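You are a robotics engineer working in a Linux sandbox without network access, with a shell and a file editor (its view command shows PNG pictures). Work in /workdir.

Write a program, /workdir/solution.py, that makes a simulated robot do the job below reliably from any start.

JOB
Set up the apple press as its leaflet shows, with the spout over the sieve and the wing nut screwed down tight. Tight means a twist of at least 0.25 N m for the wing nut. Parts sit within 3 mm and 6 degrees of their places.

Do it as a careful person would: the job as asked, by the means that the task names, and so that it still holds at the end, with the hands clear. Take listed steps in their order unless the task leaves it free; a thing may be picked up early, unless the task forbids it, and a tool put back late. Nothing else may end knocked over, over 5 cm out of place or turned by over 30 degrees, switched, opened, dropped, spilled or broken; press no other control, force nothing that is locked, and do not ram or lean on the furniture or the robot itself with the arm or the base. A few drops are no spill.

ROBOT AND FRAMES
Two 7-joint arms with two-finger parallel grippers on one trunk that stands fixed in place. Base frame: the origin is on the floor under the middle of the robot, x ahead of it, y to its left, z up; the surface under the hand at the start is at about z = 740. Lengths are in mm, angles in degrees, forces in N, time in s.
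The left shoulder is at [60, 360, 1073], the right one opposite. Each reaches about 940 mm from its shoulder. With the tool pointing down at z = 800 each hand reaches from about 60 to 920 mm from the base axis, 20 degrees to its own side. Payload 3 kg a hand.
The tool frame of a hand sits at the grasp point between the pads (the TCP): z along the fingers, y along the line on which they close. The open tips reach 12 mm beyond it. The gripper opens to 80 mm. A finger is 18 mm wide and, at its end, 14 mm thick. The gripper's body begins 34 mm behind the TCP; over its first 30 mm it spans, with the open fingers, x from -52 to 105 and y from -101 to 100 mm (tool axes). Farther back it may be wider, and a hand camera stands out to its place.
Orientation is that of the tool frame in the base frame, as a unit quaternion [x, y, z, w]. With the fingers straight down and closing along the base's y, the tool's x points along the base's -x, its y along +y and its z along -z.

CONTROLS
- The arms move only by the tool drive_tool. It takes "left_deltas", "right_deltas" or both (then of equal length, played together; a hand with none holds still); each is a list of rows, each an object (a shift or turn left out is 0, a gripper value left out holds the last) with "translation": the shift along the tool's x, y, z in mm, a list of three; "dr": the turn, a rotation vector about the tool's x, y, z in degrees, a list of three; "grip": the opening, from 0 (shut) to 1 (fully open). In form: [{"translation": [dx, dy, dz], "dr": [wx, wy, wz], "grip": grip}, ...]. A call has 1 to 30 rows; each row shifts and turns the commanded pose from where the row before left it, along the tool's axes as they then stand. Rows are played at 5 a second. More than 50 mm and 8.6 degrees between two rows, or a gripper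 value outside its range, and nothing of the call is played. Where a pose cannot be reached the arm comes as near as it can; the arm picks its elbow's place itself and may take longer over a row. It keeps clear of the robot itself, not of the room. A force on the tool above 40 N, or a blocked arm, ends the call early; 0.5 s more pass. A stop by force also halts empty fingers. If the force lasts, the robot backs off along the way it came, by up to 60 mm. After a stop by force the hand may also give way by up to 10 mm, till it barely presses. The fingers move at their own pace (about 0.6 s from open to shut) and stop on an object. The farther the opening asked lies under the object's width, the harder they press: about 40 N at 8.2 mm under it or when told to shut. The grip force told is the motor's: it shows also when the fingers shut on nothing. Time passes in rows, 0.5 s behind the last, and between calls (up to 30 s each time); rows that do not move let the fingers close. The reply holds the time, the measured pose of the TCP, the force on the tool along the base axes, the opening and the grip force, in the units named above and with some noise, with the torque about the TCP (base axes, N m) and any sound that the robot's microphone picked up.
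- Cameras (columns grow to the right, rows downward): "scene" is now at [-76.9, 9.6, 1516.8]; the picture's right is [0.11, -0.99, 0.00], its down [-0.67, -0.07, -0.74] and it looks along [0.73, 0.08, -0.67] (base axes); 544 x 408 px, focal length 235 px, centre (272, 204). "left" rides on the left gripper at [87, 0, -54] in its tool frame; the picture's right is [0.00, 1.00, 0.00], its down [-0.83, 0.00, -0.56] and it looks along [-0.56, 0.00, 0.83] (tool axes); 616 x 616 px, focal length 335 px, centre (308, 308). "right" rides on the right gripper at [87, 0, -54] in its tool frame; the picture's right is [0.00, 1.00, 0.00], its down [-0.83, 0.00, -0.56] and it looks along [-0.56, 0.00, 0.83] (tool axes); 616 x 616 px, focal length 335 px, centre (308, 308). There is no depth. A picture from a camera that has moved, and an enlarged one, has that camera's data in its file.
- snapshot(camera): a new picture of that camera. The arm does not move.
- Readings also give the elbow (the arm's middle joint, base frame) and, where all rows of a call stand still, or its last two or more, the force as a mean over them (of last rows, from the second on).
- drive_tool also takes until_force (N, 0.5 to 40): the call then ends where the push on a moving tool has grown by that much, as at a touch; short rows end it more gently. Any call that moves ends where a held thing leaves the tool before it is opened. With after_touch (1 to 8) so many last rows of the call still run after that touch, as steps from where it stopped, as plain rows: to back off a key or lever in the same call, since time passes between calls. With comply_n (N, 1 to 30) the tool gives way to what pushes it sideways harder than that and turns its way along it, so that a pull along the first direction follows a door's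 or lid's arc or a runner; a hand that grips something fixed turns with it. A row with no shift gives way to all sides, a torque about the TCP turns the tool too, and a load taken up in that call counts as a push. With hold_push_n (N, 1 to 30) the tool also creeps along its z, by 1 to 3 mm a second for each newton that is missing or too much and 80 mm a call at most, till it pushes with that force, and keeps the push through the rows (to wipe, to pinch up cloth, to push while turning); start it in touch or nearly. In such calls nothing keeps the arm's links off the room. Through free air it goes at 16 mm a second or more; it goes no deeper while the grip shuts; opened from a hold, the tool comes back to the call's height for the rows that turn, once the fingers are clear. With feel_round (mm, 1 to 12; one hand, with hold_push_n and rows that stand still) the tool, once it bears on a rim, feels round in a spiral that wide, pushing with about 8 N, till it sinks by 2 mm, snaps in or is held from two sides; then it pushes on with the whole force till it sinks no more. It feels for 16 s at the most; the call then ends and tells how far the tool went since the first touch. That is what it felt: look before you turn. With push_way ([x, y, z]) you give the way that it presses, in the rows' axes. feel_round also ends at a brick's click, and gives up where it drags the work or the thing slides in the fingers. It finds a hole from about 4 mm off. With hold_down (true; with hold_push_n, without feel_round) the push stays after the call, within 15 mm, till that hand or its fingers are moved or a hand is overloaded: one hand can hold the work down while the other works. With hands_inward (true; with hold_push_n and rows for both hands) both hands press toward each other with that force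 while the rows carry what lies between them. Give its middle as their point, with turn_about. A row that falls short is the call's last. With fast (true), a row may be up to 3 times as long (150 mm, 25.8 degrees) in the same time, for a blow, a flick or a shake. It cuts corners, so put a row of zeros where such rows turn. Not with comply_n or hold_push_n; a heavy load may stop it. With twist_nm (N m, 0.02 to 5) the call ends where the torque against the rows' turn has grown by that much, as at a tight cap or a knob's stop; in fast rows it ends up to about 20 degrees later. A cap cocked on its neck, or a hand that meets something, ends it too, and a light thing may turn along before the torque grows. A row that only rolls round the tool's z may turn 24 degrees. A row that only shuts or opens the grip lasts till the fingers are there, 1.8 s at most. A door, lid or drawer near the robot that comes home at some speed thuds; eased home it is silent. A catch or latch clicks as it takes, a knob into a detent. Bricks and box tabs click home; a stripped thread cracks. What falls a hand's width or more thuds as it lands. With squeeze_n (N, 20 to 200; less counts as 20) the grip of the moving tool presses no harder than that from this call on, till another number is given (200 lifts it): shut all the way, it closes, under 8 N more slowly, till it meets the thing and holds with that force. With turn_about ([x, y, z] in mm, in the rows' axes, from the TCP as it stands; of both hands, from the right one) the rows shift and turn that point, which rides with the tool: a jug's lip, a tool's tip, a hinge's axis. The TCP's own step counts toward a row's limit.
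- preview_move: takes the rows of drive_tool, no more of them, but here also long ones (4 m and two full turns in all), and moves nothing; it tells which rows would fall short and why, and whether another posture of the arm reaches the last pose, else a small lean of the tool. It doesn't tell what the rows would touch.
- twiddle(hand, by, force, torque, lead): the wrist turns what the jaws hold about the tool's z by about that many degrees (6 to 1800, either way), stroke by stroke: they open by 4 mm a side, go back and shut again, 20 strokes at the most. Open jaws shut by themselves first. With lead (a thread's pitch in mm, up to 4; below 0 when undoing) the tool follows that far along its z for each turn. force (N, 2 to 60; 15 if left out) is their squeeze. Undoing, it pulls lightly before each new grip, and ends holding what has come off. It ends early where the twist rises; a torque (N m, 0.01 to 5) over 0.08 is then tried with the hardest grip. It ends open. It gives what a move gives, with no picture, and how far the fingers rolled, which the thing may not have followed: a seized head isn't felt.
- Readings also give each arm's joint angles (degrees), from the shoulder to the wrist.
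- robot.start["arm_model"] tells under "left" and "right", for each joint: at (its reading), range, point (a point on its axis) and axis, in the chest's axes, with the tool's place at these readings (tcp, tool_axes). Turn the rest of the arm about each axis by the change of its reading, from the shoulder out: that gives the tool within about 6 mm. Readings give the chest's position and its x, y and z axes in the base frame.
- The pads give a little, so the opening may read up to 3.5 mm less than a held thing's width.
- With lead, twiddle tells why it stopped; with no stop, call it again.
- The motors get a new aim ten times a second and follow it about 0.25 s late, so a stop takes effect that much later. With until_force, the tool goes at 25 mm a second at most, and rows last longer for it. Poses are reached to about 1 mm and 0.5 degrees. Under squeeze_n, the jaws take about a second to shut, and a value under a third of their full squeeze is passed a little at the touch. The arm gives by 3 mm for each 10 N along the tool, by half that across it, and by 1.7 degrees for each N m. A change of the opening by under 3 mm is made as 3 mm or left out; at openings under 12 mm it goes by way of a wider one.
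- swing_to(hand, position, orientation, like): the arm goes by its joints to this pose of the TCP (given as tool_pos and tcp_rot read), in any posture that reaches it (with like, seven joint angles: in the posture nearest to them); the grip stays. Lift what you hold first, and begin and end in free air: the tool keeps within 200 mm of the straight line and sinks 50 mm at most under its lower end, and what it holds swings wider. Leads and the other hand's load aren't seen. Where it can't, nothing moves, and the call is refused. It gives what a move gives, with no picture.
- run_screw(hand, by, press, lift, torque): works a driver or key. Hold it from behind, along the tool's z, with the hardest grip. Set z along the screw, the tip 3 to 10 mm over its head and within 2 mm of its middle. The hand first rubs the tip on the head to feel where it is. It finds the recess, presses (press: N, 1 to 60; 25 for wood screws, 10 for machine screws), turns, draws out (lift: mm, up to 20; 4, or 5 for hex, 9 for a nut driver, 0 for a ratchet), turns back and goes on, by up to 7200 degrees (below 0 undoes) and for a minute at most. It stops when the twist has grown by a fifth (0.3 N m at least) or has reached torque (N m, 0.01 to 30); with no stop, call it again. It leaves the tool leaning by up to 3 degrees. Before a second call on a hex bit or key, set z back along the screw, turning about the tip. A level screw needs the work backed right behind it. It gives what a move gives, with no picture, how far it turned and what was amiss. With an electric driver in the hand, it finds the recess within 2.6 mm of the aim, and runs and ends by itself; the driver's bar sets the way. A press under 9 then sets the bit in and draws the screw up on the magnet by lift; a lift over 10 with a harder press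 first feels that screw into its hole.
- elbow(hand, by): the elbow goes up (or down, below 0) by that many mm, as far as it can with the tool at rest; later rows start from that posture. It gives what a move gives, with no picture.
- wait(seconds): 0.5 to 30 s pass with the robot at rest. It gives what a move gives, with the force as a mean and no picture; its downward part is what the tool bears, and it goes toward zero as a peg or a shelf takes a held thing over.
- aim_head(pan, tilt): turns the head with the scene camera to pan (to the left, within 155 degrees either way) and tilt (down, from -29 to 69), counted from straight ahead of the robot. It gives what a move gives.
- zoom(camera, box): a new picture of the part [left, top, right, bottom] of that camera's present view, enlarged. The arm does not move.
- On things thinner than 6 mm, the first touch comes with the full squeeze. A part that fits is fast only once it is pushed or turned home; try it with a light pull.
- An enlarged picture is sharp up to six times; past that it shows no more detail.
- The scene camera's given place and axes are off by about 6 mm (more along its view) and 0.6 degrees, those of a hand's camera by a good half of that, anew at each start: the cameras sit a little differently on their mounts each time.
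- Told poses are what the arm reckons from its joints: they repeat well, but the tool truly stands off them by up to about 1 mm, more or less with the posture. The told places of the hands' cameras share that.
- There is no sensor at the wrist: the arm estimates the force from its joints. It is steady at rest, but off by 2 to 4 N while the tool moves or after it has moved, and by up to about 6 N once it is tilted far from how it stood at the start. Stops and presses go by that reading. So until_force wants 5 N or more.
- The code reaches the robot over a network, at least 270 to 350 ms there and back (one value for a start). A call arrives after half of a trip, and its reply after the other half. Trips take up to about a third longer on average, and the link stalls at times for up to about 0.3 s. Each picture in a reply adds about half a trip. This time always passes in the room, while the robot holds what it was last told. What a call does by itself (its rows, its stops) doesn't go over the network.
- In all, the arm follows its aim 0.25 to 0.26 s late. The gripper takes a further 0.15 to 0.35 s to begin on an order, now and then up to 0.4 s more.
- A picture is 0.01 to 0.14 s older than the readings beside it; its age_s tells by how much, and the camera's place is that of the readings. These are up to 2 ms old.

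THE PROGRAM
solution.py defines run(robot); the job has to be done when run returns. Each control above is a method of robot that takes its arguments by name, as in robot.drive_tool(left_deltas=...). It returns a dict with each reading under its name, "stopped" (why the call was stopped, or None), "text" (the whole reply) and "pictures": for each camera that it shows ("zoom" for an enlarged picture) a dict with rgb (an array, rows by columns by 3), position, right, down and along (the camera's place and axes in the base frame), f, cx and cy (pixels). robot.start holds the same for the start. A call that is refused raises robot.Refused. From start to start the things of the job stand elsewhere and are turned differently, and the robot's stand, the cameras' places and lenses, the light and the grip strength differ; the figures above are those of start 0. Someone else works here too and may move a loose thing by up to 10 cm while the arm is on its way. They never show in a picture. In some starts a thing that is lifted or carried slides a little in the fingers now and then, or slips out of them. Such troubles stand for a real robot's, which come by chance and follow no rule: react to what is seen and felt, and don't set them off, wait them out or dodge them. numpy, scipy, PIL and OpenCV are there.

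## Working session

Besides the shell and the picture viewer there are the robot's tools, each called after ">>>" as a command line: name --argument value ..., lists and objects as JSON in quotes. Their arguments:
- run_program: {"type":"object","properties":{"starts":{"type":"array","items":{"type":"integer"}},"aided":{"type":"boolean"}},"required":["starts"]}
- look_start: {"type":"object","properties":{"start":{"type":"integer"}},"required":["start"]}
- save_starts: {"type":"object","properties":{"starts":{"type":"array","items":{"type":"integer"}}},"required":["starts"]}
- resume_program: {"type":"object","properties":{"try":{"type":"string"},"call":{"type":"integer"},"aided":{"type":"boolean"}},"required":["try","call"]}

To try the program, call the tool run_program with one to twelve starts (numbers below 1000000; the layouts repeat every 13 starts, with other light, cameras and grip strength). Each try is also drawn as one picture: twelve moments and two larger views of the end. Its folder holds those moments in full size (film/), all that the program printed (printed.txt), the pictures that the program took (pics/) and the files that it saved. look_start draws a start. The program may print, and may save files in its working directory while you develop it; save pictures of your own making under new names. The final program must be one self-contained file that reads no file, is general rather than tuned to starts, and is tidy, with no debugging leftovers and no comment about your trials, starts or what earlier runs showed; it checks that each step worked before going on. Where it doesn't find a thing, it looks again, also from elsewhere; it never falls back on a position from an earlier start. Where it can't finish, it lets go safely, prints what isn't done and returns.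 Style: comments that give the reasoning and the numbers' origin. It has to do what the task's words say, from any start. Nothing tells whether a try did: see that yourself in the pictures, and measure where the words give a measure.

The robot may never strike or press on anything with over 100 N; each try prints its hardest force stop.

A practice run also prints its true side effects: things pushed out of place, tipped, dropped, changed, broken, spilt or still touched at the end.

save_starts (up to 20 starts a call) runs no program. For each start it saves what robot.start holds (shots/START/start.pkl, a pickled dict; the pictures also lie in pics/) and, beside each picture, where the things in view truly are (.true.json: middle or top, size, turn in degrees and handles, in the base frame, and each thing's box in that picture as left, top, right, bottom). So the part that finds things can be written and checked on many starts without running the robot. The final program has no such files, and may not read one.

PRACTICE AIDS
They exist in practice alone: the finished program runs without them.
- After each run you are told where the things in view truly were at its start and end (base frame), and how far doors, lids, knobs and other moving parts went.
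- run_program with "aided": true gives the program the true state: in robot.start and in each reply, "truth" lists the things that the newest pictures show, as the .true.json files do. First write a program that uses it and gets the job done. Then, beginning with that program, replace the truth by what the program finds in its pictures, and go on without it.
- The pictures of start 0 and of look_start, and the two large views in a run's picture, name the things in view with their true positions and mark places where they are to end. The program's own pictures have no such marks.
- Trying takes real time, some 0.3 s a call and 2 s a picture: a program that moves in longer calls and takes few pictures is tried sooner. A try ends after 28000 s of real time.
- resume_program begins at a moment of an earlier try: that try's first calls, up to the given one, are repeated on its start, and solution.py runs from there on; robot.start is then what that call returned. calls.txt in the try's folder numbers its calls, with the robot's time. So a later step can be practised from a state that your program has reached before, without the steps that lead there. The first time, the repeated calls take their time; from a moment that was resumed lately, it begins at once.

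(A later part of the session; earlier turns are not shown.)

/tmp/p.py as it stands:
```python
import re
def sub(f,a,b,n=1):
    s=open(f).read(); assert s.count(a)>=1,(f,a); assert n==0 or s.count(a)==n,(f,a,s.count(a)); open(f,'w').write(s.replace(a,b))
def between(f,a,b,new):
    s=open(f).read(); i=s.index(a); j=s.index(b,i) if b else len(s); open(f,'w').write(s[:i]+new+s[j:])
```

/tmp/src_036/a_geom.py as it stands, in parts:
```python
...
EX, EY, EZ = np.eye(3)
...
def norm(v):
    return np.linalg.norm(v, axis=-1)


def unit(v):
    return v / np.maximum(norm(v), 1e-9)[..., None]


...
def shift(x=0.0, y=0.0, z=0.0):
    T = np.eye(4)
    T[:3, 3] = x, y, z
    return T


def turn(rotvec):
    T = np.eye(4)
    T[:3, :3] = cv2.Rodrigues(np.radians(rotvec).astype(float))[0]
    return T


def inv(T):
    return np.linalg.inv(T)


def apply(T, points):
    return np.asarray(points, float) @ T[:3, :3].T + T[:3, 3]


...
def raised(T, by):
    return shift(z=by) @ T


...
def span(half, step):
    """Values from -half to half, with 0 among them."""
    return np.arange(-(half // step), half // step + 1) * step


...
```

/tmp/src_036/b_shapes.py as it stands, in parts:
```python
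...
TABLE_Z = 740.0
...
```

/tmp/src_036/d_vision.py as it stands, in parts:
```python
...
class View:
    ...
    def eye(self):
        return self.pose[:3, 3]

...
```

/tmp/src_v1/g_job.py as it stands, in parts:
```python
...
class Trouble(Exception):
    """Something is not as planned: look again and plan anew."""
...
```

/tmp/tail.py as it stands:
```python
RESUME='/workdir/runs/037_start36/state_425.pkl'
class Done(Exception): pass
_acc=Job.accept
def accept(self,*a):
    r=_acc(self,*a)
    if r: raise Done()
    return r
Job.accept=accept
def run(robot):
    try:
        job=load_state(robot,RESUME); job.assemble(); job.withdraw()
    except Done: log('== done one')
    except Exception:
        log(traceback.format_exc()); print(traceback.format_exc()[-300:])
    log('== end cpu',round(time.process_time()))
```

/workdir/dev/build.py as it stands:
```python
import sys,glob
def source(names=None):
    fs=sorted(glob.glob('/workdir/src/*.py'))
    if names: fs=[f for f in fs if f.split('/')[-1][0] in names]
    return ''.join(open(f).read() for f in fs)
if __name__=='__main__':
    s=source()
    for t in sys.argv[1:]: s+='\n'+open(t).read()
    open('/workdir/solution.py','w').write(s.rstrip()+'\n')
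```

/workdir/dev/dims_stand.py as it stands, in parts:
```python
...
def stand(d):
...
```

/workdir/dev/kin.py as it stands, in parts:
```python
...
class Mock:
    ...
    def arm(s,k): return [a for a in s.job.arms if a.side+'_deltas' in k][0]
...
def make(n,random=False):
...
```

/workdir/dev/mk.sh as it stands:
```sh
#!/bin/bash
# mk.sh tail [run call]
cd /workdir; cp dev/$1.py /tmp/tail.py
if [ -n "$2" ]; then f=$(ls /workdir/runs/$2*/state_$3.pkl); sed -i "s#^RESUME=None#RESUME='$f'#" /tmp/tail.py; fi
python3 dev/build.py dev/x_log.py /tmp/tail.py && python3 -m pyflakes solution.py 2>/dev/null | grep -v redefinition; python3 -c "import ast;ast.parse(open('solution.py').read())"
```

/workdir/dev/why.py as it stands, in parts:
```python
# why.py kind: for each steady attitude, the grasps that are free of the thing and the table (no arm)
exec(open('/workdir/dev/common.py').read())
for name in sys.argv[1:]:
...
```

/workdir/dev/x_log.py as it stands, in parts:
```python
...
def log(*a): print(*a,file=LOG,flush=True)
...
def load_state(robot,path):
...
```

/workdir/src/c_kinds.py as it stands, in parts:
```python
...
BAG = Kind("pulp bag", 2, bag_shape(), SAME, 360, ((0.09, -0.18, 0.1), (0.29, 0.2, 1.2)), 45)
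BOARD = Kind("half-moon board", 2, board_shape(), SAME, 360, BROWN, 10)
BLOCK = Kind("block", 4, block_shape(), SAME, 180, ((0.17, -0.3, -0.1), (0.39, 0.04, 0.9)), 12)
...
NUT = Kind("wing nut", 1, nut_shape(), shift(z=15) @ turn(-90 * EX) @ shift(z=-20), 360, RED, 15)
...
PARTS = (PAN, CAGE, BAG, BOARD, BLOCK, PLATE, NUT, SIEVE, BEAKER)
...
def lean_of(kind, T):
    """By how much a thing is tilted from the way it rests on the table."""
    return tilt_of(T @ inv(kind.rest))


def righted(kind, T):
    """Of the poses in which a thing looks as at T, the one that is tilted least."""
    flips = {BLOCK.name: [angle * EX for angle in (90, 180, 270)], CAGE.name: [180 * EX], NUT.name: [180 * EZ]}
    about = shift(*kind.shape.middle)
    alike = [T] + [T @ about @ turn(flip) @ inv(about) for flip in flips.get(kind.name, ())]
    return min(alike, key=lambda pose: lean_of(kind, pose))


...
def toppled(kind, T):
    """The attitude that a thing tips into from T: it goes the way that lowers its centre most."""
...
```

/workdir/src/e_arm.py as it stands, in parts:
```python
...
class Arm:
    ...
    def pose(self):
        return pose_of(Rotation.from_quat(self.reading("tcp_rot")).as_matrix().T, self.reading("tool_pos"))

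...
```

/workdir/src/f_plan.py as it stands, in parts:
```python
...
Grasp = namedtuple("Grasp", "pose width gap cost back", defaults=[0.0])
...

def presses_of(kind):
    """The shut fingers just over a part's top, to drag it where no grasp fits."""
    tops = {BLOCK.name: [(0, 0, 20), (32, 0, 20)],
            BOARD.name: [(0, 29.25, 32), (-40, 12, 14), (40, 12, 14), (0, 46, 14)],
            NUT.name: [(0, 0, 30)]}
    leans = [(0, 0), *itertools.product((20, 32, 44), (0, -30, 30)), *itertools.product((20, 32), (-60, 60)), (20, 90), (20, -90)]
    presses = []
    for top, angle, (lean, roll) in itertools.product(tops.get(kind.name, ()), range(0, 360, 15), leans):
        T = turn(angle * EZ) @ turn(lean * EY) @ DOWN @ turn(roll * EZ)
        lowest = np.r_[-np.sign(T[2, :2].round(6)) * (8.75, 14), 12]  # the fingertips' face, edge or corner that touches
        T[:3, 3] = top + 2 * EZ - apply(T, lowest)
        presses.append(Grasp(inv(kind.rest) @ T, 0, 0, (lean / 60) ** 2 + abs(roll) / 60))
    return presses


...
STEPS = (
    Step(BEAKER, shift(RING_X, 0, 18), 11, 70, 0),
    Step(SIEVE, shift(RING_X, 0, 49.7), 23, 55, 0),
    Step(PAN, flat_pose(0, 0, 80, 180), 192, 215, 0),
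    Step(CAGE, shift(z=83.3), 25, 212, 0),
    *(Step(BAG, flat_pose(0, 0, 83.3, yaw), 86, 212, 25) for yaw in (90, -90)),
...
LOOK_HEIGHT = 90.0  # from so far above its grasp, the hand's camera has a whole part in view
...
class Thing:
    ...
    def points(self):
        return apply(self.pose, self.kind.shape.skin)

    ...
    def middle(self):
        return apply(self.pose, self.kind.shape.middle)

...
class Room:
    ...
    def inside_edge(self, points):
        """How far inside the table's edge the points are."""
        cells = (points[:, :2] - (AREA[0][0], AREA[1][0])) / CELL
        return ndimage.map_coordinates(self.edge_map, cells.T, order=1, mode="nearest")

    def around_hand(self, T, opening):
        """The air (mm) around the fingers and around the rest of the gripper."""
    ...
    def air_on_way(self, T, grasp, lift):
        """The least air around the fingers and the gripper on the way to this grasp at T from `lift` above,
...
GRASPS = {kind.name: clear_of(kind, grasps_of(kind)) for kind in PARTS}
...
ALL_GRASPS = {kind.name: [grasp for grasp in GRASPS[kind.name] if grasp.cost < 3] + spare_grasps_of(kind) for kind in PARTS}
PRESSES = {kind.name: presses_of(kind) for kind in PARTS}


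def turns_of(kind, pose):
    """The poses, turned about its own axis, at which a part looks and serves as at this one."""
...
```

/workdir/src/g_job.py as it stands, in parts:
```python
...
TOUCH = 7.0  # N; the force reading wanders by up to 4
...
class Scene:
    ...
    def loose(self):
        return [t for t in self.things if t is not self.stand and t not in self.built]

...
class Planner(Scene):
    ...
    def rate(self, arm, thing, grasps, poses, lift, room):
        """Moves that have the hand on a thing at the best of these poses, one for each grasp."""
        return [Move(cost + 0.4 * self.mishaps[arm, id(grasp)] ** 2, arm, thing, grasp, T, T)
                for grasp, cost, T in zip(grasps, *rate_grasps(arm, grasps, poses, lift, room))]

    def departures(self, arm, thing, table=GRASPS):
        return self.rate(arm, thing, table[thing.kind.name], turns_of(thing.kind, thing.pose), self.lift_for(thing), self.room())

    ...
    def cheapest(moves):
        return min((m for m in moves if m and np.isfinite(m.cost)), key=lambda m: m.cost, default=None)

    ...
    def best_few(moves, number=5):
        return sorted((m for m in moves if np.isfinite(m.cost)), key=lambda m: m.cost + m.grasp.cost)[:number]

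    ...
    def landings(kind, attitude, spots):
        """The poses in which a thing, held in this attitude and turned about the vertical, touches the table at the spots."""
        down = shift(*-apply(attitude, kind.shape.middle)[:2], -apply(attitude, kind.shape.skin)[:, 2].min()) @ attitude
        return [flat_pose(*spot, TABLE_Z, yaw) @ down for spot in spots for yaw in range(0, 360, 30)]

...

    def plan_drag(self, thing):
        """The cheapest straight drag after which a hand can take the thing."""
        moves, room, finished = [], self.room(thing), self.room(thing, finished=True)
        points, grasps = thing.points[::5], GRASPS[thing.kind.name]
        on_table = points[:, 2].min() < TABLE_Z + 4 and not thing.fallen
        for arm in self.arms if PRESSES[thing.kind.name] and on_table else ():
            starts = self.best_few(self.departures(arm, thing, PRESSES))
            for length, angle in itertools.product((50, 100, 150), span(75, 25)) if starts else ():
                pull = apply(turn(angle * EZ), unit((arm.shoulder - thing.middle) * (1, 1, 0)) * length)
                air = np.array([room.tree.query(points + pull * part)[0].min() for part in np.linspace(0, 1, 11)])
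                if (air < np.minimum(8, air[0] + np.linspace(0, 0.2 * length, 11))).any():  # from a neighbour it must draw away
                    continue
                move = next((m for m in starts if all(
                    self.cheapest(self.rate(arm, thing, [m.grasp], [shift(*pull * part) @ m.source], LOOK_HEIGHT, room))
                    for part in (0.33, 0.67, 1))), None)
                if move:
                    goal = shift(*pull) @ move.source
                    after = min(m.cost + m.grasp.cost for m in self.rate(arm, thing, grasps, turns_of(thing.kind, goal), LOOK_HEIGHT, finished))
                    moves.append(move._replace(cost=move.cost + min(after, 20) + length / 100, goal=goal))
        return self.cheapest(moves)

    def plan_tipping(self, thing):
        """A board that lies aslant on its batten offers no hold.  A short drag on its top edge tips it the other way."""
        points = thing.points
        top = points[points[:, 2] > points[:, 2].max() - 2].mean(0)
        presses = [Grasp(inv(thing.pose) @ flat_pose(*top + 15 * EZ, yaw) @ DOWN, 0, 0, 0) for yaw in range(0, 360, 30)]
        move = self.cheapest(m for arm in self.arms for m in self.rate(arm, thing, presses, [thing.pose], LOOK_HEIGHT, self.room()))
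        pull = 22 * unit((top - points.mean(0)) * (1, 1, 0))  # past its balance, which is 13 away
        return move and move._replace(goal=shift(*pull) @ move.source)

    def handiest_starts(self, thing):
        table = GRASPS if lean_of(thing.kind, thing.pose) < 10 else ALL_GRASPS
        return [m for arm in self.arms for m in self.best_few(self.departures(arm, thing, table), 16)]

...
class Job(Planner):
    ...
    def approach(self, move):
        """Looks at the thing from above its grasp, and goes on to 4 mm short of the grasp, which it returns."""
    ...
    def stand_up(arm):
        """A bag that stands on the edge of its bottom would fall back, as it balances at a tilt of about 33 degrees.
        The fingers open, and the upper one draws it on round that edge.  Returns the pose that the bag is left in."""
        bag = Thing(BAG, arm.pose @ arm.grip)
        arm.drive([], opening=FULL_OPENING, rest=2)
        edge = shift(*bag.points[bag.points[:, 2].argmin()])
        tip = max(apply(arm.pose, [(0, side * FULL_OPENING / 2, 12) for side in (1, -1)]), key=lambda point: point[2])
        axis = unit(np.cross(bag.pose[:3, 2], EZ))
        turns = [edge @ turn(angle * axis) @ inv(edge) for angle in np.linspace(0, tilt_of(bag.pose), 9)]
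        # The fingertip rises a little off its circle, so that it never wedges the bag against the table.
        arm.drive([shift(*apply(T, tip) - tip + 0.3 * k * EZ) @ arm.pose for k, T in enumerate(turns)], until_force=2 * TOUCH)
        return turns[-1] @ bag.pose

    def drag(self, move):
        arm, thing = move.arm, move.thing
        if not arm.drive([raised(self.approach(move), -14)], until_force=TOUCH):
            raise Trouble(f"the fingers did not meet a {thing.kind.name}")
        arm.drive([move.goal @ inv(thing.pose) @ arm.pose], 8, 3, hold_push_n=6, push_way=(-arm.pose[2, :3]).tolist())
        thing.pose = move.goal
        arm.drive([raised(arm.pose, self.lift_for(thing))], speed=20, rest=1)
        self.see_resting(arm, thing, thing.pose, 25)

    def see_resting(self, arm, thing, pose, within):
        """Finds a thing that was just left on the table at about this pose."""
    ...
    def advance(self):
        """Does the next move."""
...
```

>>> resume_program --try "037_start36" --call 425 --aided true

```text
start 36: the program ran to its end; ended at 1168 s after 34 calls; force stops 0; side effects: press beaker was dropped, not set down; press bag1 was dropped, not set down; press cage was dropped, not set down; press bag2 was dropped, not set down; picture: runs/040_start36/film.png
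truly, at the start (base frame, mm): press stand middle [577.0, 53.0, 873.0], turned -86.0 degrees; juice beaker middle [505.0, 498.0, 765.0], turned 88.0 degrees; juice sieve middle [542.0, 291.0, 753.0], turned -93.0 degrees; drip pan middle [785.0, 258.0, 751.0], turned -94.0 degrees; slatted cage middle [791.0, -158.0, 780.0], turned 42.0 degrees; apple pulp bag middle [619.0, 197.0, 776.0], turned -177.0 degrees; half-moon board middle [671.0, -472.0, 756.0], turned -176.0 degrees; apple pulp bag middle [754.0, 433.0, 776.0], turned 110.0 degrees; half-moon board middle [775.0, -357.0, 756.0], turned 101.0 degrees; pressing block middle [493.0, -146.0, 750.0], turned -85.0 degrees; pressing block middle [454.0, -254.0, 750.0], turned -81.0 degrees; pressing block middle [587.0, -174.0, 750.0], turned 134.0 degrees; pressing block middle [609.0, -285.0, 750.0], turned 115.0 degrees; pressure plate middle [511.0, -379.0, 750.0], turned 161.0 degrees; wing nut middle [583.0, 457.0, 755.0], turned 90.0 degrees
truly, at the end (base frame, mm): press stand middle [577.0, 53.0, 873.0], turned -86.0 degrees; juice beaker middle [504.0, 48.0, 783.0], turned 21.0 degrees; juice sieve middle [503.0, 48.0, 803.0], turned -74.0 degrees; drip pan middle [596.0, 54.0, 831.0], turned -86.0 degrees; slatted cage middle [606.0, 55.0, 863.0], turned -103.0 degrees; apple pulp bag middle [633.0, 59.0, 859.0], turned -82.0 degrees; half-moon board middle [671.0, -472.0, 756.0], turned -176.0 degrees; apple pulp bag middle [578.0, 53.0, 859.0], turned 96.0 degrees; half-moon board middle [775.0, -357.0, 756.0], turned 101.0 degrees; pressing block middle [493.0, -146.0, 750.0], turned -85.0 degrees; pressing block middle [454.0, -254.0, 750.0], turned -81.0 degrees; pressing block middle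 [587.0, -174.0, 750.0], turned 134.0 degrees; pressing block middle [609.0, -285.0, 750.0], turned 115.0 degrees; pressure plate middle [511.0, -379.0, 750.0], turned 161.0 degrees; wing nut middle [582.0, 379.0, 755.0], turned 88.0 degrees
```

```bash
cd /workdir && python3 dev/lg.py 040_start36 425 2000 2 | grep -v err | cut -c1-150; cat /tmp/kb.txt; python3 dev/lg.py 037_start36 0 425 0 | grep -i 'nut\|DROP'
```

```text
# 040_start36
 426 t=1073 r n=6 p=[429.9,-490.4,1109.6] F=[1.0,-1.3,0.1] o=0.0
 427 t=1081 l n=30 p=[626.8,238.1,908.2] F=[-2.2,-1.5,-1.0] o=80.0
 428 t=1082 l n=1 p=[626.7,238.1,908.0] F=[-1.9,-2.2,-1.0] o=80.0
 429 fit bag share=0.94 d=[ 0.19 0.23 -0. -0. -0. -0.02] at=[611.02 199.38 738.41] yaw=-168.3 tilt=89.5
 430 t=1089 l n=4 u p=[606.8,234.9,783.1] F=[-1.4,-1.1,0.4] o=80.0
 431 t=1090 l n=1 u p=[605.6,234.9,779.4] F=[-1.0,-0.7,0.0] o=80.0
 432 t=1092 l n=1 p=[605.5,234.9,779.5] F=[-2.9,-1.0,1.1] o=72.0
 433 fit bag share=0.87 d=[ 0.02 0.39 0.11 -0.03 0.05 0. ] at=[610.67 199.77 738. ] yaw=-168.4 tilt=89.4
 434 t=1094 l n=1 {'until_force': 14.0} p=[605.8,235.0,809.2] F=[-1.2,-1.9,-4.0] o=72.0
434 == lay_down
 435 t=1100 l n=27 p=[610.0,604.1,839.5] F=[-1.9,-1.5,-4.6] o=72.0
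 436 fit bag share=0.89 d=[ 0.06 0. 0.12 0. 0.12 -0. ] at=[608.99 602.4 784.95] yaw=-150.7 tilt=49.8
 437 t=1104 l n=2 u p=[610.5,605.1,791.3] F=[-2.1,-2.0,-3.0] o=71.8
 438 t=1105 l n=2 p=[610.5,605.4,791.8] F=[-2.8,-1.2,-0.8] o=80.0
 439 t=1109 l n=9 {'until_force': 14.0} p=[645.1,543.5,800.2] F=[0.1,-3.4,5.4] o=80.0
 440 t=1110 l n=2 p=[645.2,543.3,800.2] F=[-0.2,-3.7,5.4] o=80.0
 441 t=1117 l n=4 u p=[675.7,535.3,917.7] F=[-1.4,-1.1,0.1] o=80.0
 442 fit bag share=0.85 d=[-0.25 0.6 0.01 -0. -0. -0.26] at=[607.13 606.96 737.18] yaw=-150.3 tilt=0.0
442 == take pulp bag left g56 cost=1.1 from [607.13 606.96 737.18] yaw -150 to [607.22 55.19 848.39] yaw -86 cpu=6
 443 t=1125 l n=28 p=[595.6,571.1,899.0] F=[-0.7,-1.2,-2.0] o=58.0
 444 fit bag share=0.85 d=[-0.16 0.02 0.01 -0. 0. -0.04] at=[606.97 603.22 737.18] yaw=-150.3 tilt=0.0
 445 t=1130 l n=3 u p=[596.0,567.1,812.5] F=[-1.0,0.5,0.3] o=58.0
 446 t=1131 l n=1 u p=[595.8,567.5,809.5] F=[-1.2,0.6,-1.3] o=58.0
 447 t=1133 l n=1 p=[595.7,567.5,809.5] F=[-1.5,0.2,-1.5] o=47.3
 448 fit bag share=0.78 d=[-0.11 0.41 -0.02 -0.22 0.07 -0.29] at=[607.02 602.98 737.53] yaw=-150.1 tilt=0.3
 448 fit bag share=0.97 d=[ 0.86 0.23 -1.12 0.08 -0.28 -0.24] at=[607.15 603.28 740.28] yaw=-150.1 tilt=0.2
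 449 t=1136 l n=1 {'until_force': 14.0} p=[595.2,567.1,839.1] F=[-3.3,0.2,-5.0] o=47.3
449 == put [607.22 55.19 823.39] -85.8
 450 t=1143 l n=30 p=[634.0,108.4,1104.6] F=[-1.9,-0.6,-4.6] o=47.3
 451 t=1145 l n=7 p=[640.1,29.2,1104.0] F=[-1.9,-1.2,-4.0] o=47.3
 452 fit bag share=0.96 d=[ 0.01 -0.01 0. 0.02 -0. -0.06] at=[ 613.22 55.64 1034.62] yaw=-86.0 tilt=0.1
 453 t=1152 l n=5 u p=[634.8,29.1,978.3] F=[-1.3,-1.0,-3.9] o=47.3
 454 fit bag share=0.95 d=[-0. -0. -0.01 0.02 -0.01 -0.05] at=[607.23 55.33 909.03] yaw=-86.0 tilt=0.1
 455 t=1154 l n=2 p=[633.5,28.8,979.0] F=[-1.3,-1.6,-4.1] o=47.3
 456 t=1157 l n=2 u p=[634.8,29.1,917.5] F=[-2.1,-1.3,-3.3] o=47.1
 457 t=1158 l n=2 p=[634.8,29.1,917.7] F=[-2.7,-0.5,-0.2] o=58.1
 458 t=1167 l n=6 u p=[633.3,28.8,1105.2] F=[-0.9,-0.9,-1.0] o=58.1
 459 fit bag share=0.85 d=[ 0.28 -0.56 0. 0. 0. 0.76] at=[606.27 55.49 823.39] yaw=-82.4 tilt=0.0
 459 fit bag share=0.85 d=[-0.9 0.24 0.05 -0.07 -0.04 3.43] at=[606.32 55.43 823.44] yaw=-82.4 tilt=0.1
 459 fit bag share=0.84 d=[-0.11 -0.05 0.06 -0.04 0.08 -0.01] at=[606.16 55.44 823.46] yaw=-82.4 tilt=0.1
 verdict pulp bag True [-1.9 -1. 0.1] 3.4 0.1
459 == done one
459 == end cpu 7
bag 0 90 y-1.0 d566 ok 7s aside-bag@5:l1.4/1.0
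bag 1 90 y-1.0 d480 ok 8s aside-bag@5:l1.4/1.0
bag 2 90 y1.0 d692 ok 10s aside-bag@4:l5.2/3.2 aside-bag@5:l1.0/1.0
bag 3 180 y-0.0 d507 ok 12s aside-bag@5:l27.7/1.0 ->90 aside-bag@5:l1.3/1.0
bag 4 90 y-1.0 d608 ok 6s aside-bag@5:l1.4/1.0
bag 5 90 y-1.0 d547 ok 6s aside-bag@5:l2.0/1.0
bag 6 90 y-1.0 d632 ok 6s aside-bag@5:l1.4/1.0
bag 7 90 y1.0 d585 ok 7s aside-bag@5:l1.1/1.0
bag 8 90 y1.0 d554 ok 7s aside-bag@5:l1.1/1.0
bag 9 90 y-1.0 d496 ok 6s aside-bag@5:l1.4/1.0
bag 10 90 y-1.0 d630 FAIL no hand can get at a pulp bag 3s
bag 11 90 y-1.0 d634 FAIL no hand can get at a pulp bag 4s
52 == DROP beaker 17 [ 505.5 365.3 1000.6]
148 == DROP drip pan 5 [788.9 332.7 870. ]
231 == DROP cage 8 [ 664.5 -95.9 1034.5]
292 == DROP pulp bag 19 [ 636. 142.6 1101.7]
389 == DROP pulp bag 10 [ 645. 167. 1052.7]
```

```bash
cd /workdir/src && cat > /tmp/e1.py <<'EOF'
import sys; sys.path.insert(0,'/workdir/dev')
from p import *
sub('g_job.py','''0.3 * k * EZ) @ arm.pose for k, T in enumerate(turns)], until_force=2 * TOUCH)
        return turns[-1] @ bag.pose
''','''0.6 * k * EZ) @ arm.pose for k, T in enumerate(turns)], until_force=2 * TOUCH)
        upright = turns[-1] @ bag.pose
        return raised(upright, TABLE_Z - upright[2, 3])
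''')
EOF
python3 /tmp/e1.py; cd ..; cat /tmp/kb.txt | tail -15; cat dev/why.py
```

```text
bag 0 90 y-1.0 d566 ok 7s aside-bag@5:l1.4/1.0
bag 1 90 y-1.0 d480 ok 8s aside-bag@5:l1.4/1.0
bag 2 90 y1.0 d692 ok 10s aside-bag@4:l5.2/3.2 aside-bag@5:l1.0/1.0
bag 3 180 y-0.0 d507 ok 12s aside-bag@5:l27.7/1.0 ->90 aside-bag@5:l1.3/1.0
bag 4 90 y-1.0 d608 ok 6s aside-bag@5:l1.4/1.0
bag 5 90 y-1.0 d547 ok 6s aside-bag@5:l2.0/1.0
bag 6 90 y-1.0 d632 ok 6s aside-bag@5:l1.4/1.0
bag 7 90 y1.0 d585 ok 7s aside-bag@5:l1.1/1.0
bag 8 90 y1.0 d554 ok 7s aside-bag@5:l1.1/1.0
bag 9 90 y-1.0 d496 ok 6s aside-bag@5:l1.4/1.0
bag 10 90 y-1.0 d630 FAIL no hand can get at a pulp bag 3s
bag 11 90 y-1.0 d634 FAIL no hand can get at a pulp bag 4s
bag 12 180 y0.0 d674 ok 11s aside-bag@5:l27.6/1.0 ->90 aside-bag@5:l1.4/1.0
bag 13 90 y-1.0 d651 ok 7s aside-bag@5:l1.7/1.0
# why.py kind: for each steady attitude, the grasps that are free of the thing and the table (no arm)
exec(open('/workdir/dev/common.py').read())
for name in sys.argv[1:]:
    kind=KINDS[name]; rng=np.random.default_rng(0); A={}
    for _ in range(80):
        R=np.eye(4); R[:3,:3]=Rotation.random(random_state=rng).as_matrix(); T=righted(kind,toppled(kind,toppled(kind,R)))
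        key=(round(lean_of(kind,T)/8)*8,)+(() if kind.period<90 else tuple((np.abs(T[2,:3])*(1,np.sign(T[2,1]),np.sign(T[2,2]))*2).round()/2+0.))
        A.setdefault(key,[T,0])[1]+=1
    for key,(T,n) in sorted(A.items()):
        if n<3: continue
        P=Planner.landings(kind,T,[(600,0)])[0]; room=Room(apply(P,kind.shape.skin)); ok=[]
        for i,g in enumerate(ALL_GRASPS[kind.name]):
            X=P@g.pose
            if X[2,2]<-0.49 and room.air_on_way(X,g,90): ok.append(f"{g.width:g}{'s' if g.back else ''}@{apply(g.pose,(0,0,3)).round().astype(int).tolist()}:{np.degrees(np.arccos(-X[2,2]))*np.sign(X[2,0]):.0f}".replace(' ',''))
        print(name,key[0],T[2,:3],n,len(ok),*ok[::1+len(ok)//9])
```

```bash
cd /workdir && cat > dev/t.py <<'EOF'
__name__='x'; exec(open('/workdir/dev/kin.py').read())
kind=BAG; k=4
for n in (10,11):
        job=make(n); rng=np.random.default_rng(n+100*k)
        for s in STEPS[:k]:
            t=[t for t in job.loose() if t.kind is s.kind][0]; t.pose=job.stand.pose@s.place; job.built.append(t)
        thing=[t for t in job.loose() if t.kind is kind][0]; tree=cKDTree(job.room(thing).points[:,:2]); a,b=thing.middle,job.stand.middle; room=job.room()
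        for _ in range(300):
            R=np.eye(4); R[:3,:3]=Rotation.random(random_state=rng).as_matrix(); T=righted(kind,toppled(kind,toppled(kind,R)))
            if lean_of(kind,T)<22: continue
            spot=(a+(b-a)*rng.uniform(0,.7))[:2]+rng.normal(0,50,2)
            thing.pose=job.landings(kind,T,[spot])[rng.integers(12)]
            if tree.query(thing.points[::5,:2])[0].min()>12 and room.inside_edge(thing.points[::9]).min()>0: break
        job.plan_fetch=lambda:None
        job.advance(); print(job.out, thing.middle, thing.pose[:3,2], job.stand.pose[:3,3])
        print([(t.kind.name,t.middle.round()) for t in job.things if norm(t.middle-thing.middle)<220])
        st=job.handiest_starts(thing); print([(m.arm.side,round(m.cost,1),m.grasp.width) for m in st])
        room=job.room()
        for g in ALL_GRASPS[BAG.name]:
            X=thing.pose@g.pose
            if X[2,2]<-0.45 and g.width>60: print(g.pose[:3,3].round(),X[2,2].round(2),np.round(room.around_hand(X,80),1),room.air_on_way(X,g,90))
EOF
OMP_NUM_THREADS=1 python3 dev/t.py; tail -12 /tmp/kb.txt
```

```text
[] [681.17 253.73 765.97] [ 0.34  0.94 -0.  ] [685.  90. 740.]
[('stand', array([655.,  90., 873.])), ('beaker', array([582.,  90., 783.])), ('sieve', array([582.,  90., 803.])), ('drip pan', array([674.,  90., 831.])), ('cage', array([685.,  90., 863.])), ('pulp bag', array([681., 254., 766.])), ('pulp bag', array([659.,  90., 859.]))]
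[]
[-3. 20. 36.] -0.56 [  4.  -32.2] None
[-3. 20. 36.] -0.56 [4. 0.] None
[-2. 20. 36.] -0.75 [ 4. -3.] None
[-2. 20. 36.] -0.75 [4. 0.] None
[-2. 19. 36.] -0.9 [4.  2.6] None
[-2. 19. 36.] -0.9 [4.  2.6] None
[-1. 19. 36.] -0.98 [4. 0.] None
[-1. 19. 36.] -0.98 [4. 0.] None
[-0. 19. 36.] -1.0 [4. 0.] None
[-0. 19. 36.] -1.0 [4. 0.] None
[ 1. 19. 36.] -0.95 [4. 0.] None
[ 1. 19. 36.] -0.95 [4. 0.] None
[ 1. 19. 36.] -0.83 [4. 0.] None
[ 1. 19. 36.] -0.83 [4. 0.] None
[ 2. 20. 36.] -0.66 [4. 0.] None
[ 2. 20. 36.] -0.66 [  4. -18.] None
[-3. 36. 36.] -0.56 [  2.2 -48.1] None
[-3. 36. 36.] -0.56 [ 2.2 -2.4] None
[-2. 36. 36.] -0.75 [  1.9 -19. ] None
[-2. 36. 36.] -0.75 [1.9 0. ] None
[-2. 35. 36.] -0.9 [2.5 0. ] None
[-2. 35. 36.] -0.9 [2.5 0. ] None
[-1. 35. 36.] -0.98 [3.9 0. ] None
[-1. 35. 36.] -0.98 [3.9 0. ] None
[-0. 35. 36.] -1.0 [4. 0.] None
[-0. 35. 36.] -1.0 [4. 0.] None
[ 1. 35. 36.] -0.95 [3.1 0. ] None
[ 1. 35. 36.] -0.95 [3.1 0. ] None
[ 1. 35. 36.] -0.83 [2.1 0. ] None
[ 1. 35. 36.] -0.83 [ 2.1 -3.4] None
[ 2. 36. 36.] -0.66 [2. 0.] None
[ 2. 36. 36.] -0.66 [  2.  -33.9] None
[] [683.45 244.93 766.02] [-0.11 -0.99  0.  ] [624.98 105.05 740.  ]
[('stand', array([595., 104., 873.])), ('beaker', array([522., 101., 783.])), ('sieve', array([522., 101., 803.])), ('drip pan', array([614., 105., 831.])), ('cage', array([625., 105., 863.])), ('pulp bag', array([683., 245., 766.])), ('pulp bag', array([599., 104., 859.])), ('block', array([790.,  81., 750.])), ('wing nut', array([526., 383., 755.]))]
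[]
[-3. 20. 36.] -0.56 [  1.8 -31.2] None
[-3. 20. 36.] -0.56 [1.8 0. ] None
[-2. 20. 36.] -0.76 [ 0.4 -1.9] None
[-2. 20. 36.] -0.76 [0.4 0. ] None
[-2. 19. 36.] -0.9 [1.3 0. ] None
[-2. 19. 36.] -0.9 [1.3 0. ] None
[-1. 19. 36.] -0.98 [2.4 0. ] None
[-1. 19. 36.] -0.98 [2.4 0. ] None
[-0. 19. 36.] -1.0 [3.2 0. ] None
[-0. 19. 36.] -1.0 [3.2 0. ] None
[ 1. 19. 36.] -0.94 [1.4 0. ] None
[ 1. 19. 36.] -0.94 [1.4 0. ] None
[ 1. 19. 36.] -0.83 [1.6 0. ] None
[ 1. 19. 36.] -0.83 [1.6 0. ] None
[ 2. 20. 36.] -0.65 [0.6 0. ] None
[ 2. 20. 36.] -0.65 [  0.6 -19. ] None
[-3. 36. 36.] -0.56 [  0.  -47.1] None
[-3. 36. 36.] -0.56 [ 0.  -1.7] None
[-2. 36. 36.] -0.76 [  0.  -17.9] None
[-2. 36. 36.] -0.76 [0. 0.] None
[-2. 35. 36.] -0.9 [0. 0.] None
[-2. 35. 36.] -0.9 [0. 0.] None
[-1. 35. 36.] -0.98 [0. 0.] None
[-1. 35. 36.] -0.98 [0. 0.] None
[-0. 35. 36.] -1.0 [0. 0.] None
[-0. 35. 36.] -1.0 [0. 0.] None
[ 1. 35. 36.] -0.94 [0. 0.] None
[ 1. 35. 36.] -0.94 [0. 0.] None
[ 1. 35. 36.] -0.83 [0. 0.] None
[ 1. 35. 36.] -0.83 [ 0.  -4.5] None
[ 2. 36. 36.] -0.65 [0. 0.] None
[ 2. 36. 36.] -0.65 [  0.  -34.9] None
bag 4 90 y-1.0 d608 ok 6s aside-bag@5:l1.4/1.0
bag 5 90 y-1.0 d547 ok 6s aside-bag@5:l2.0/1.0
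bag 6 90 y-1.0 d632 ok 6s aside-bag@5:l1.4/1.0
bag 7 90 y1.0 d585 ok 7s aside-bag@5:l1.1/1.0
bag 8 90 y1.0 d554 ok 7s aside-bag@5:l1.1/1.0
bag 9 90 y-1.0 d496 ok 6s aside-bag@5:l1.4/1.0
bag 10 90 y-1.0 d630 FAIL no hand can get at a pulp bag 3s
bag 11 90 y-1.0 d634 FAIL no hand can get at a pulp bag 4s
bag 12 180 y0.0 d674 ok 11s aside-bag@5:l27.6/1.0 ->90 aside-bag@5:l1.4/1.0
bag 13 90 y-1.0 d651 ok 7s aside-bag@5:l1.7/1.0
bag 14 90 y-1.0 d636 ok 7s aside-bag@5:l1.4/1.0
bag 15 90 y-1.0 d598 ok 8s aside-bag@4:l4.5/3.1 aside-bag@5:l1.4/1.0
```

```bash
cd /workdir/src && cat > /tmp/e1.py <<'EOF'
import sys; sys.path.insert(0,'/workdir/dev')
from p import *
between('f_plan.py','def presses_of(kind):','    leans = [(0, 0), *itertools','''def presses_at(tops, pose):
    """The shut fingers just over these points of a part at this pose, to drag it where no grasp fits."""
''')
sub('f_plan.py','itertools.product(tops.get(kind.name, ()), range(0, 360, 15), leans)','itertools.product(tops, range(0, 360, 15), leans)')
sub('f_plan.py','Grasp(inv(kind.rest) @ T, 0, 0,','Grasp(inv(pose) @ T, 0, 0,')
sub('f_plan.py','''PRESSES = {kind.name: presses_of(kind) for kind in PARTS}
''','''PRESSES = {BLOCK.name: presses_at([(0, 0, 20), (32, 0, 20)], BLOCK.rest),
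           BOARD.name: presses_at([(0, 29.25, 32), (-40, 12, 14), (40, 12, 14), (0, 46, 14)], BOARD.rest),
           NUT.name: presses_at([(0, 0, 30)], NUT.rest)}
''')
sub('g_job.py','''        points, grasps = thing.points[::5], GRASPS[thing.kind.name]
        on_table = points[:, 2].min() < TABLE_Z + 4 and not thing.fallen
        for arm in self.arms if PRESSES[thing.kind.name] and on_table else ():
            starts = self.best_few(self.departures(arm, thing, PRESSES))
''','''        points, centre = thing.points[::5], thing.points.mean(0)
        if thing.fallen:  # pressed anywhere but over its centre, it might roll
            top = thing.points[norm((thing.points - centre)[:, :2]) < 16, 2].max(initial=TABLE_Z)
            presses, poses, grasps = presses_at([(*centre[:2], top)], thing.pose), [thing.pose], ALL_GRASPS[thing.kind.name]
        else:
            presses, poses, grasps = PRESSES.get(thing.kind.name), turns_of(thing.kind, thing.pose), GRASPS[thing.kind.name]
        for arm in self.arms if presses and points[:, 2].min() < TABLE_Z + 4 else ():
            starts = self.best_few(self.rate(arm, thing, presses, poses, LOOK_HEIGHT, self.room()))
''')
EOF
python3 /tmp/e1.py; cd ..; cat dev/p.py; grep -n -A14 'def presses_at' src/f_plan.py; tail -n +17 /tmp/kb.txt
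```

```text
import re
def sub(f,a,b,n=1):
    s=open(f).read(); assert s.count(a)>=1,(f,a); assert n==0 or s.count(a)==n,(f,a,s.count(a)); open(f,'w').write(s.replace(a,b))
def between(f,a,b,new):
    s=open(f).read(); i=s.index(a); j=s.index(b,i) if b else len(s); open(f,'w').write(s[:i]+new+s[j:])
83:def presses_at(tops, pose):
84-    """The shut fingers just over these points of a part at this pose, to drag it where no grasp fits."""
85-    leans = [(0, 0), *itertools.product((20, 32, 44), (0, -30, 30)), *itertools.product((20, 32), (-60, 60)), (20, 90), (20, -90)]
86-    presses = []
87-    for top, angle, (lean, roll) in itertools.product(tops, range(0, 360, 15), leans):
88-        T = turn(angle * EZ) @ turn(lean * EY) @ DOWN @ turn(roll * EZ)
89-        lowest = np.r_[-np.sign(T[2, :2].round(6)) * (8.75, 14), 12]  # the fingertips' face, edge or corner that touches
90-        T[:3, 3] = top + 2 * EZ - apply(T, lowest)
91-        presses.append(Grasp(inv(pose) @ T, 0, 0, (lean / 60) ** 2 + abs(roll) / 60))
92-    return presses
93-
94-
95-# The leaflet's steps, part by part.  `place` is in the stand's frame; the heights add up from the parts' sizes.  `entry`
96-# is how far above its place a part is still clear of what it has to go into, `over` of everything.  A bag ends 8 below
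97-# the cage's rim, where no finger fits, and so slides the last `drop` by itself.  The nut slips 9 onto the spindle
bag 16 179 y-0.0 d521 ok 10s aside-bag@5:l28.3/1.0 ->90 aside-bag@5:l1.3/1.0
bag 17 90 y-1.0 d644 ok 5s aside-bag@5:l1.4/1.0
bag 18 90 y-1.0 d573 ok 6s aside-bag@5:l1.3/1.0
bag 19 90 y-1.0 d532 ok 6s aside-bag@5:l1.4/1.0
```

```bash
cd /workdir && cat > dev/x_t.py <<'EOF'
RESUME=None
def run(robot):
    try:
        job=load_state(robot,RESUME); thing=[t for t in job.loose() if t.fallen][0]
        _d=Arm.drive
        for push,pull in ((6,(0,60,0)),(12,(60,0,0)),(12,(0,60,0))):
            def drive(self,*a,**k):
                if 'hold_push_n' in k: k['hold_push_n']=push
                return _d(self,*a,**k)
            Arm.drive=drive
            m=job.plan_drag(thing); m=m._replace(goal=shift(*pull)@m.source); job.move=m; a=thing.middle; log('== test',push,pull,thing.pose[:3,2],m.grasp.cost); job.drag(m); log('== moved',thing.middle-a,thing.pose[:3,2])
    except Exception:
        log(traceback.format_exc()); print(traceback.format_exc()[-300:])
EOF
bash dev/mk.sh x_t 037_start36 425
```

```text
(no output)
```

>>> resume_program --try "037_start36" --call 425 --aided true

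```text
start 36: the program ran to its end; ended at 1069 s after 0 calls; force stops 0; side effects: press beaker was dropped, not set down; press bag1 was dropped, not set down; press cage was dropped, not set down; press bag2 was dropped, not set down; picture: runs/041_start36/film.png
truly, at the start (base frame, mm): press stand middle [577.0, 53.0, 873.0], turned -86.0 degrees; juice beaker middle [505.0, 498.0, 765.0], turned 88.0 degrees; juice sieve middle [542.0, 291.0, 753.0], turned -93.0 degrees; drip pan middle [785.0, 258.0, 751.0], turned -94.0 degrees; slatted cage middle [791.0, -158.0, 780.0], turned 42.0 degrees; apple pulp bag middle [619.0, 197.0, 776.0], turned -177.0 degrees; half-moon board middle [671.0, -472.0, 756.0], turned -176.0 degrees; apple pulp bag middle [754.0, 433.0, 776.0], turned 110.0 degrees; half-moon board middle [775.0, -357.0, 756.0], turned 101.0 degrees; pressing block middle [493.0, -146.0, 750.0], turned -85.0 degrees; pressing block middle [454.0, -254.0, 750.0], turned -81.0 degrees; pressing block middle [587.0, -174.0, 750.0], turned 134.0 degrees; pressing block middle [609.0, -285.0, 750.0], turned 115.0 degrees; pressure plate middle [511.0, -379.0, 750.0], turned 161.0 degrees; wing nut middle [583.0, 457.0, 755.0], turned 90.0 degrees
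truly, at the end (base frame, mm): press stand middle [577.0, 53.0, 873.0], turned -86.0 degrees; juice beaker middle [504.0, 48.0, 783.0], turned 21.0 degrees; juice sieve middle [503.0, 48.0, 803.0], turned -74.0 degrees; drip pan middle [596.0, 54.0, 831.0], turned -86.0 degrees; slatted cage middle [606.0, 55.0, 863.0], turned -103.0 degrees; apple pulp bag middle [603.0, 234.0, 766.0], turned -168.0 degrees; half-moon board middle [671.0, -472.0, 756.0], turned -176.0 degrees; apple pulp bag middle [579.0, 54.0, 859.0], turned 93.0 degrees; half-moon board middle [775.0, -357.0, 756.0], turned 101.0 degrees; pressing block middle [493.0, -146.0, 750.0], turned -85.0 degrees; pressing block middle [454.0, -254.0, 750.0], turned -81.0 degrees; pressing block middle [587.0, -174.0, 750.0], turned 134.0 degrees; pressing block middle [609.0, -285.0, 750.0], turned 115.0 degrees; pressure plate middle [511.0, -379.0, 750.0], turned 161.0 degrees; wing nut middle [582.0, 379.0, 755.0], turned 88.0 degrees
goal):.0f} cpu={time.process_time():.0f}")
                                                                                             ~~~~^^^
  File "solution.py", line 2206, in gidx
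    for i,g in enumerate(L[m.thing.kind.name]):
                         ~^^^^^^^^^^^^^^^^^^^
KeyError: 'pulp bag'
```

```bash
cd /workdir && python3 dev/lg.py 041_start36 425 2000 1 | grep -v 'err\|fallen' | cut -c1-150; grep hold_push runs/041*/log.txt | cut -c1-250; tail -n +21 /tmp/kb.txt
```

```text
# 041_start36
bag 20 90 y1.0 d561 ok 8s aside-bag@5:l1.1/1.0
bag 21 90 y-1.0 d628 ok 7s aside-bag@5:l1.4/1.0
bag 22 90 y-1.0 d575 ok 6s aside-bag@5:l1.4/1.0
bag 23 90 y-1.0 d687 ok 6s aside-bag@5:l1.4/1.0
bag 24 90 y-1.0 d638 ok 6s aside-bag@5:l1.4/1.0
bag 25 90 y-1.0 d682 ok 7s aside-bag@5:l1.3/1.0
```

```bash
cd /workdir && sed -i 's/enumerate(L\[m.thing.kind.name\])/enumerate(L.get(m.thing.kind.name,()))/' dev/x_log.py && bash dev/mk.sh x_t 037_start36 425
```

```text
(no output)
```

>>> resume_program --try "037_start36" --call 425 --aided true

```text
start 36: the program ran to its end; ended at 1353 s after 88 calls; force stops 2, the hardest at 40 N; side effects: press beaker was dropped, not set down; press bag1 was dropped, not set down; press cage was dropped, not set down; press bag2 was dropped, not set down; picture: runs/042_start36/film.png
truly, at the start (base frame, mm): press stand middle [577.0, 53.0, 873.0], turned -86.0 degrees; juice beaker middle [505.0, 498.0, 765.0], turned 88.0 degrees; juice sieve middle [542.0, 291.0, 753.0], turned -93.0 degrees; drip pan middle [785.0, 258.0, 751.0], turned -94.0 degrees; slatted cage middle [791.0, -158.0, 780.0], turned 42.0 degrees; apple pulp bag middle [619.0, 197.0, 776.0], turned -177.0 degrees; half-moon board middle [671.0, -472.0, 756.0], turned -176.0 degrees; apple pulp bag middle [754.0, 433.0, 776.0], turned 110.0 degrees; half-moon board middle [775.0, -357.0, 756.0], turned 101.0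 degrees; pressing block middle [493.0, -146.0, 750.0], turned -85.0 degrees; pressing block middle [454.0, -254.0, 750.0], turned -81.0 degrees; pressing block middle [587.0, -174.0, 750.0], turned 134.0 degrees; pressing block middle [609.0, -285.0, 750.0], turned 115.0 degrees; pressure plate middle [511.0, -379.0, 750.0], turned 161.0 degrees; wing nut middle [583.0, 457.0, 755.0], turned 90.0 degrees
truly, at the end (base frame, mm): press stand middle [577.0, 53.0, 873.0], turned -86.0 degrees; juice beaker middle [504.0, 48.0, 783.0], turned 21.0 degrees; juice sieve middle [503.0, 48.0, 803.0], turned -74.0 degrees; drip pan middle [596.0, 54.0, 831.0], turned -86.0 degrees; slatted cage middle [606.0, 55.0, 863.0], turned -103.0 degrees; apple pulp bag middle [606.0, 291.0, 766.0], turned -169.0 degrees; half-moon board middle [671.0, -472.0, 756.0], turned -176.0 degrees; apple pulp bag middle [579.0, 54.0, 859.0], turned 93.0 degrees; half-moon board middle [775.0, -357.0, 756.0], turned 101.0 degrees; pressing block middle [493.0, -146.0, 750.0], turned -85.0 degrees; pressing block middle [454.0, -254.0, 750.0], turned -81.0 degrees; pressing block middle [587.0, -174.0, 750.0], turned 134.0 degrees; pressing block middle [609.0, -285.0, 750.0], turned 115.0 degrees; pressure plate middle [511.0, -379.0, 750.0], turned 161.0 degrees; wing nut middle [582.0, 379.0, 755.0], turned 88.0 degrees
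```

```bash
cd /workdir && python3 dev/lg.py 042_start36 425 2000 1 | grep -v 'err\|fallen' | cut -c1-150; grep hold_push runs/042*/log.txt | cut -c1-250
```

```text
# 042_start36
 428 fit bag share=0.76 d=[-0. -0.29 -0. -0. -0. -0.07] at=[610.83 198.85 738.41] yaw=-168.4 tilt=89.5
 430 t=1094 l n=1 u p=[604.1,234.0,803.3] F=[-0.7,-1.0,-0.5] o=0.0 STOP1 the force on the tool 
 431 t=1095 l n=8 {'hold_push_n': 6,'push_way': [0.0047813866021146146,-0.004141200948275,0.9999799941983176]} p=[604.1,239.8,803.7] F=[-1.9,-2.6,-0.9
 433 fit bag share=0.22 d=[ 1.18 -0.22 -0. 0. 0. -0.13] at=[612.66 286.45 738.41] yaw=-151.9 tilt=89.5
433 == search pulp bag
442 !! find_at pulp bag (array([604.83,236.94,765.79]),91)
455 !! confirm pulp bag (array([604.23,236.51,765.26]),90,array([-0.01,1. ,0.01])) truth ([604.0,236.0,766.0],90)
455 == moved [0.74 2.34 0.09] [-0.2 0.98 0.01]
455 == test 12 (60,0,0) [-0.2 0.98 0.01] 0.0
455 == drag pulp bag left gNone cost=1.6 from [611.49 201.45 738.52] yaw -169 to [671.49 201.45 738.52] yaw -169 cpu=55
 457 fit bag share=0.78 d=[-0.18 0.06 -0. -0. -0. -0.11] at=[611.31 200.76 738.52] yaw=-168.7 tilt=89.6
 459 t=1197 l n=1 u p=[604.5,234.8,803.4] F=[-1.4,-0.7,0.0] o=0.0 STOP1 the force on the tool 
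 460 t=1198 l n=8 {'hold_push_n': 12,'push_way': [0.00028785118093945417,0.004461693304561542,0.9999900051673287]} p=[607.7,235.3,803.3] F=[-1.5,-0.9,
 462 fit bag share=0.22 d=[-1.68 -0.54 0. 0. -0. -0.36] at=[650.57 213.32 738.52] yaw=-158.5 tilt=89.6
462 == search pulp bag
471 !! find_at pulp bag (array([605.3 ,236.51,765.37]),92)
484 !! confirm pulp bag (array([605.02,236.6 ,765.27]),89,array([-0. ,1. ,0.02])) truth ([604.0,236.0,766.0],90)
484 == moved [0.79 0.09 0.01] [-0.19 0.98 0.02]
484 == test 12 (0,60,0) [-0.19 0.98 0.02] 0.0
484 == drag pulp bag left gNone cost=1.6 from [611.96 201.71 738.23] yaw -169 to [611.96 261.71 738.23] yaw -169 cpu=98
 486 fit bag share=0.80 d=[ 0.37 0.36 -0. -0. -0. 0.56] at=[612.33 201.32 738.23] yaw=-168.2 tilt=89.1
 488 t=1300 l n=1 u p=[605.4,235.7,803.2] F=[-2.0,-1.4,-0.1] o=0.0 STOP1 the force on the tool 
 491 fit bag share=0.82 d=[-0.01 0.32 -0. -0. -0. -0.16] at=[613.45 256.78 738.23] yaw=-168.9 tilt=89.1
491 == search pulp bag
500 !! find_at pulp bag (array([606.92,291.61,765.21]),90)
513 !! confirm pulp bag (array([606.46,291.78,765.42]),90,array([-0. ,1. ,0.01])) truth ([606.0,291.0,766.0],90)
513 == moved [ 1.44 55.18 0.15] [-0.18 0.98 0.01]
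 431 t=1095 drive l n=8 {'hold_push_n': 6, 'push_way': [0.0047813866021146146, -0.004141200948275, 0.9999799941983176]} p=[604.1, 239.8, 803.7] F=[-1.9, -2.6, -0.9] M=[0.24, -0.1, -0.04] o=8.2 g=5.0 q7=-33.3 q=[13.6, 27.7, -1.0] STOP stopped in row 3
 460 t=1198 drive l n=8 {'hold_push_n': 12, 'push_way': [0.00028785118093945417, 0.004461693304561542, 0.9999900051673287]} p=[607.7, 235.3, 803.3] F=[-1.5, -0.9, -1.5] M=[0.05, -0.05, 0.06] o=0.0 g=0.0 q7=-47.1 q=[11.3, 28.3, 1.4] STOP stopped in ro
 489 t=1303 drive l n=8 {'hold_push_n': 12, 'push_way': [-0.001735246902844166, 0.0009935687911446435, 0.9999980008676235]} p=[606.9, 292.8, 803.2] F=[1.9, -6.1, 6.0] M=[0.26, -0.07, -0.04] o=0.0 g=0.1 q7=-51.2 q=[3.5, 27.1, 3.1]  
```

```bash
cd /workdir/src && cat > /tmp/e1.py <<'EOF'
import sys; sys.path.insert(0,'/workdir/dev')
from p import *
between('g_job.py','    def plan_drag(self, thing):','    def plan_tipping','''    def shoving_starts(self, arm, thing, way):
        """The best holds from which to move a thing this way without a grasp.  One that rests is dragged by its top;
        one that has fallen over would roll or jam under the fingers, and is pushed from behind."""
        if thing.fallen:
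            points, centre = thing.points, thing.points.mean(0)
            behind = centre + way * (((points - centre) @ way).min() - 20)
            behind[2] = max(TABLE_Z + 3, points[:, 2].max() - 34)  # the gripper's body, 46 behind the tips, passes over it
            presses, poses = presses_at([behind], thing.pose), [thing.pose]
        else:
            presses, poses = PRESSES.get(thing.kind.name), turns_of(thing.kind, thing.pose)
        return self.best_few(self.rate(arm, thing, presses, poses, LOOK_HEIGHT, self.room())) if presses else []

    def plan_drag(self, thing):
        """The cheapest straight drag or push after which a hand can take the thing."""
        moves, room, finished = [], self.room(thing), self.room(thing, finished=True)
        points, grasps = thing.points[::5], (ALL_GRASPS if thing.fallen else GRASPS)[thing.kind.name]
        for arm in self.arms if points[:, 2].min() < TABLE_Z + 4 else ():
            starts = None
            for angle in span(75, 25):
                way = apply(turn(angle * EZ), unit((arm.shoulder - thing.middle) * (1, 1, 0)))
                if starts is None or thing.fallen:
                    starts = self.shoving_starts(arm, thing, way)
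                for length in (50, 100, 150) if starts else ():
                    air = np.array([room.tree.query(points + way * gone)[0].min() for gone in np.linspace(0, length, 11)])
                    if (air < np.minimum(8, air[0] + np.linspace(0, 0.2 * length, 11))).any():  # it must draw away from neighbours
                        continue
                    poses = [shift(*way * length * part) for part in (0.33, 0.67, 1)]
                    move = next((m for m in starts if all(
                        self.cheapest(self.rate(arm, thing, [m.grasp], [T @ m.source], LOOK_HEIGHT, room)) for T in poses)), None)
                    if move:
                        goal = poses[-1] @ move.source
                        after = self.rate(arm, thing, grasps, turns_of(thing.kind, goal), LOOK_HEIGHT, finished)
                        after = min(20, *(m.cost + m.grasp.cost for m in after))
                        moves.append(move._replace(cost=move.cost + after + length / 100, goal=goal))
        return self.cheapest(moves)

''')
between('g_job.py','    def drag(self, move):','        thing.pose = move.goal','''    def drag(self, move):
        arm, thing, tool = move.arm, move.thing, self.approach(move)
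        pull = shift(*(move.goal - move.source)[:3, 3])
        if tool[2, 3] < thing.points[:, 2].max():  # the fingers are beside it
            arm.drive([tool, pull @ tool], until_force=2 * TOUCH)
        elif arm.drive([raised(tool, -14)], until_force=TOUCH):
            arm.drive([pull @ arm.pose], 8, 3, hold_push_n=6, push_way=(-arm.pose[2, :3]).tolist())
        else:
            raise Trouble(f"the fingers did not meet a {thing.kind.name}")
''')
sub('f_plan.py','"""The shut fingers just over these points of a part at this pose, to drag it where no grasp fits."""','"""The shut fingers just over these points, to shove a part at this pose where no grasp fits."""')
EOF
python3 /tmp/e1.py; cd ..; sed -i 's/job.advance(); print(job.out, thing.middle.*/job.advance(); job.advance(); job.advance(); job.advance(); print(job.out,len(job.built)); continue/' dev/t.py; time OMP_NUM_THREADS=1 python3 dev/t.py
```

```text
['trueup 0.8', 'drag-bag@5:l1.6/0.1(13s)', '->90', 'aside-bag@5:l1.8/1.0'] 5
['trueup 0.8', 'drag-bag@5:l2.3/1.3(12s)', '->90', 'aside-bag@5:l1.3/1.0'] 5
real	0m35.433s
user	0m33.860s
sys	0m1.134s
```

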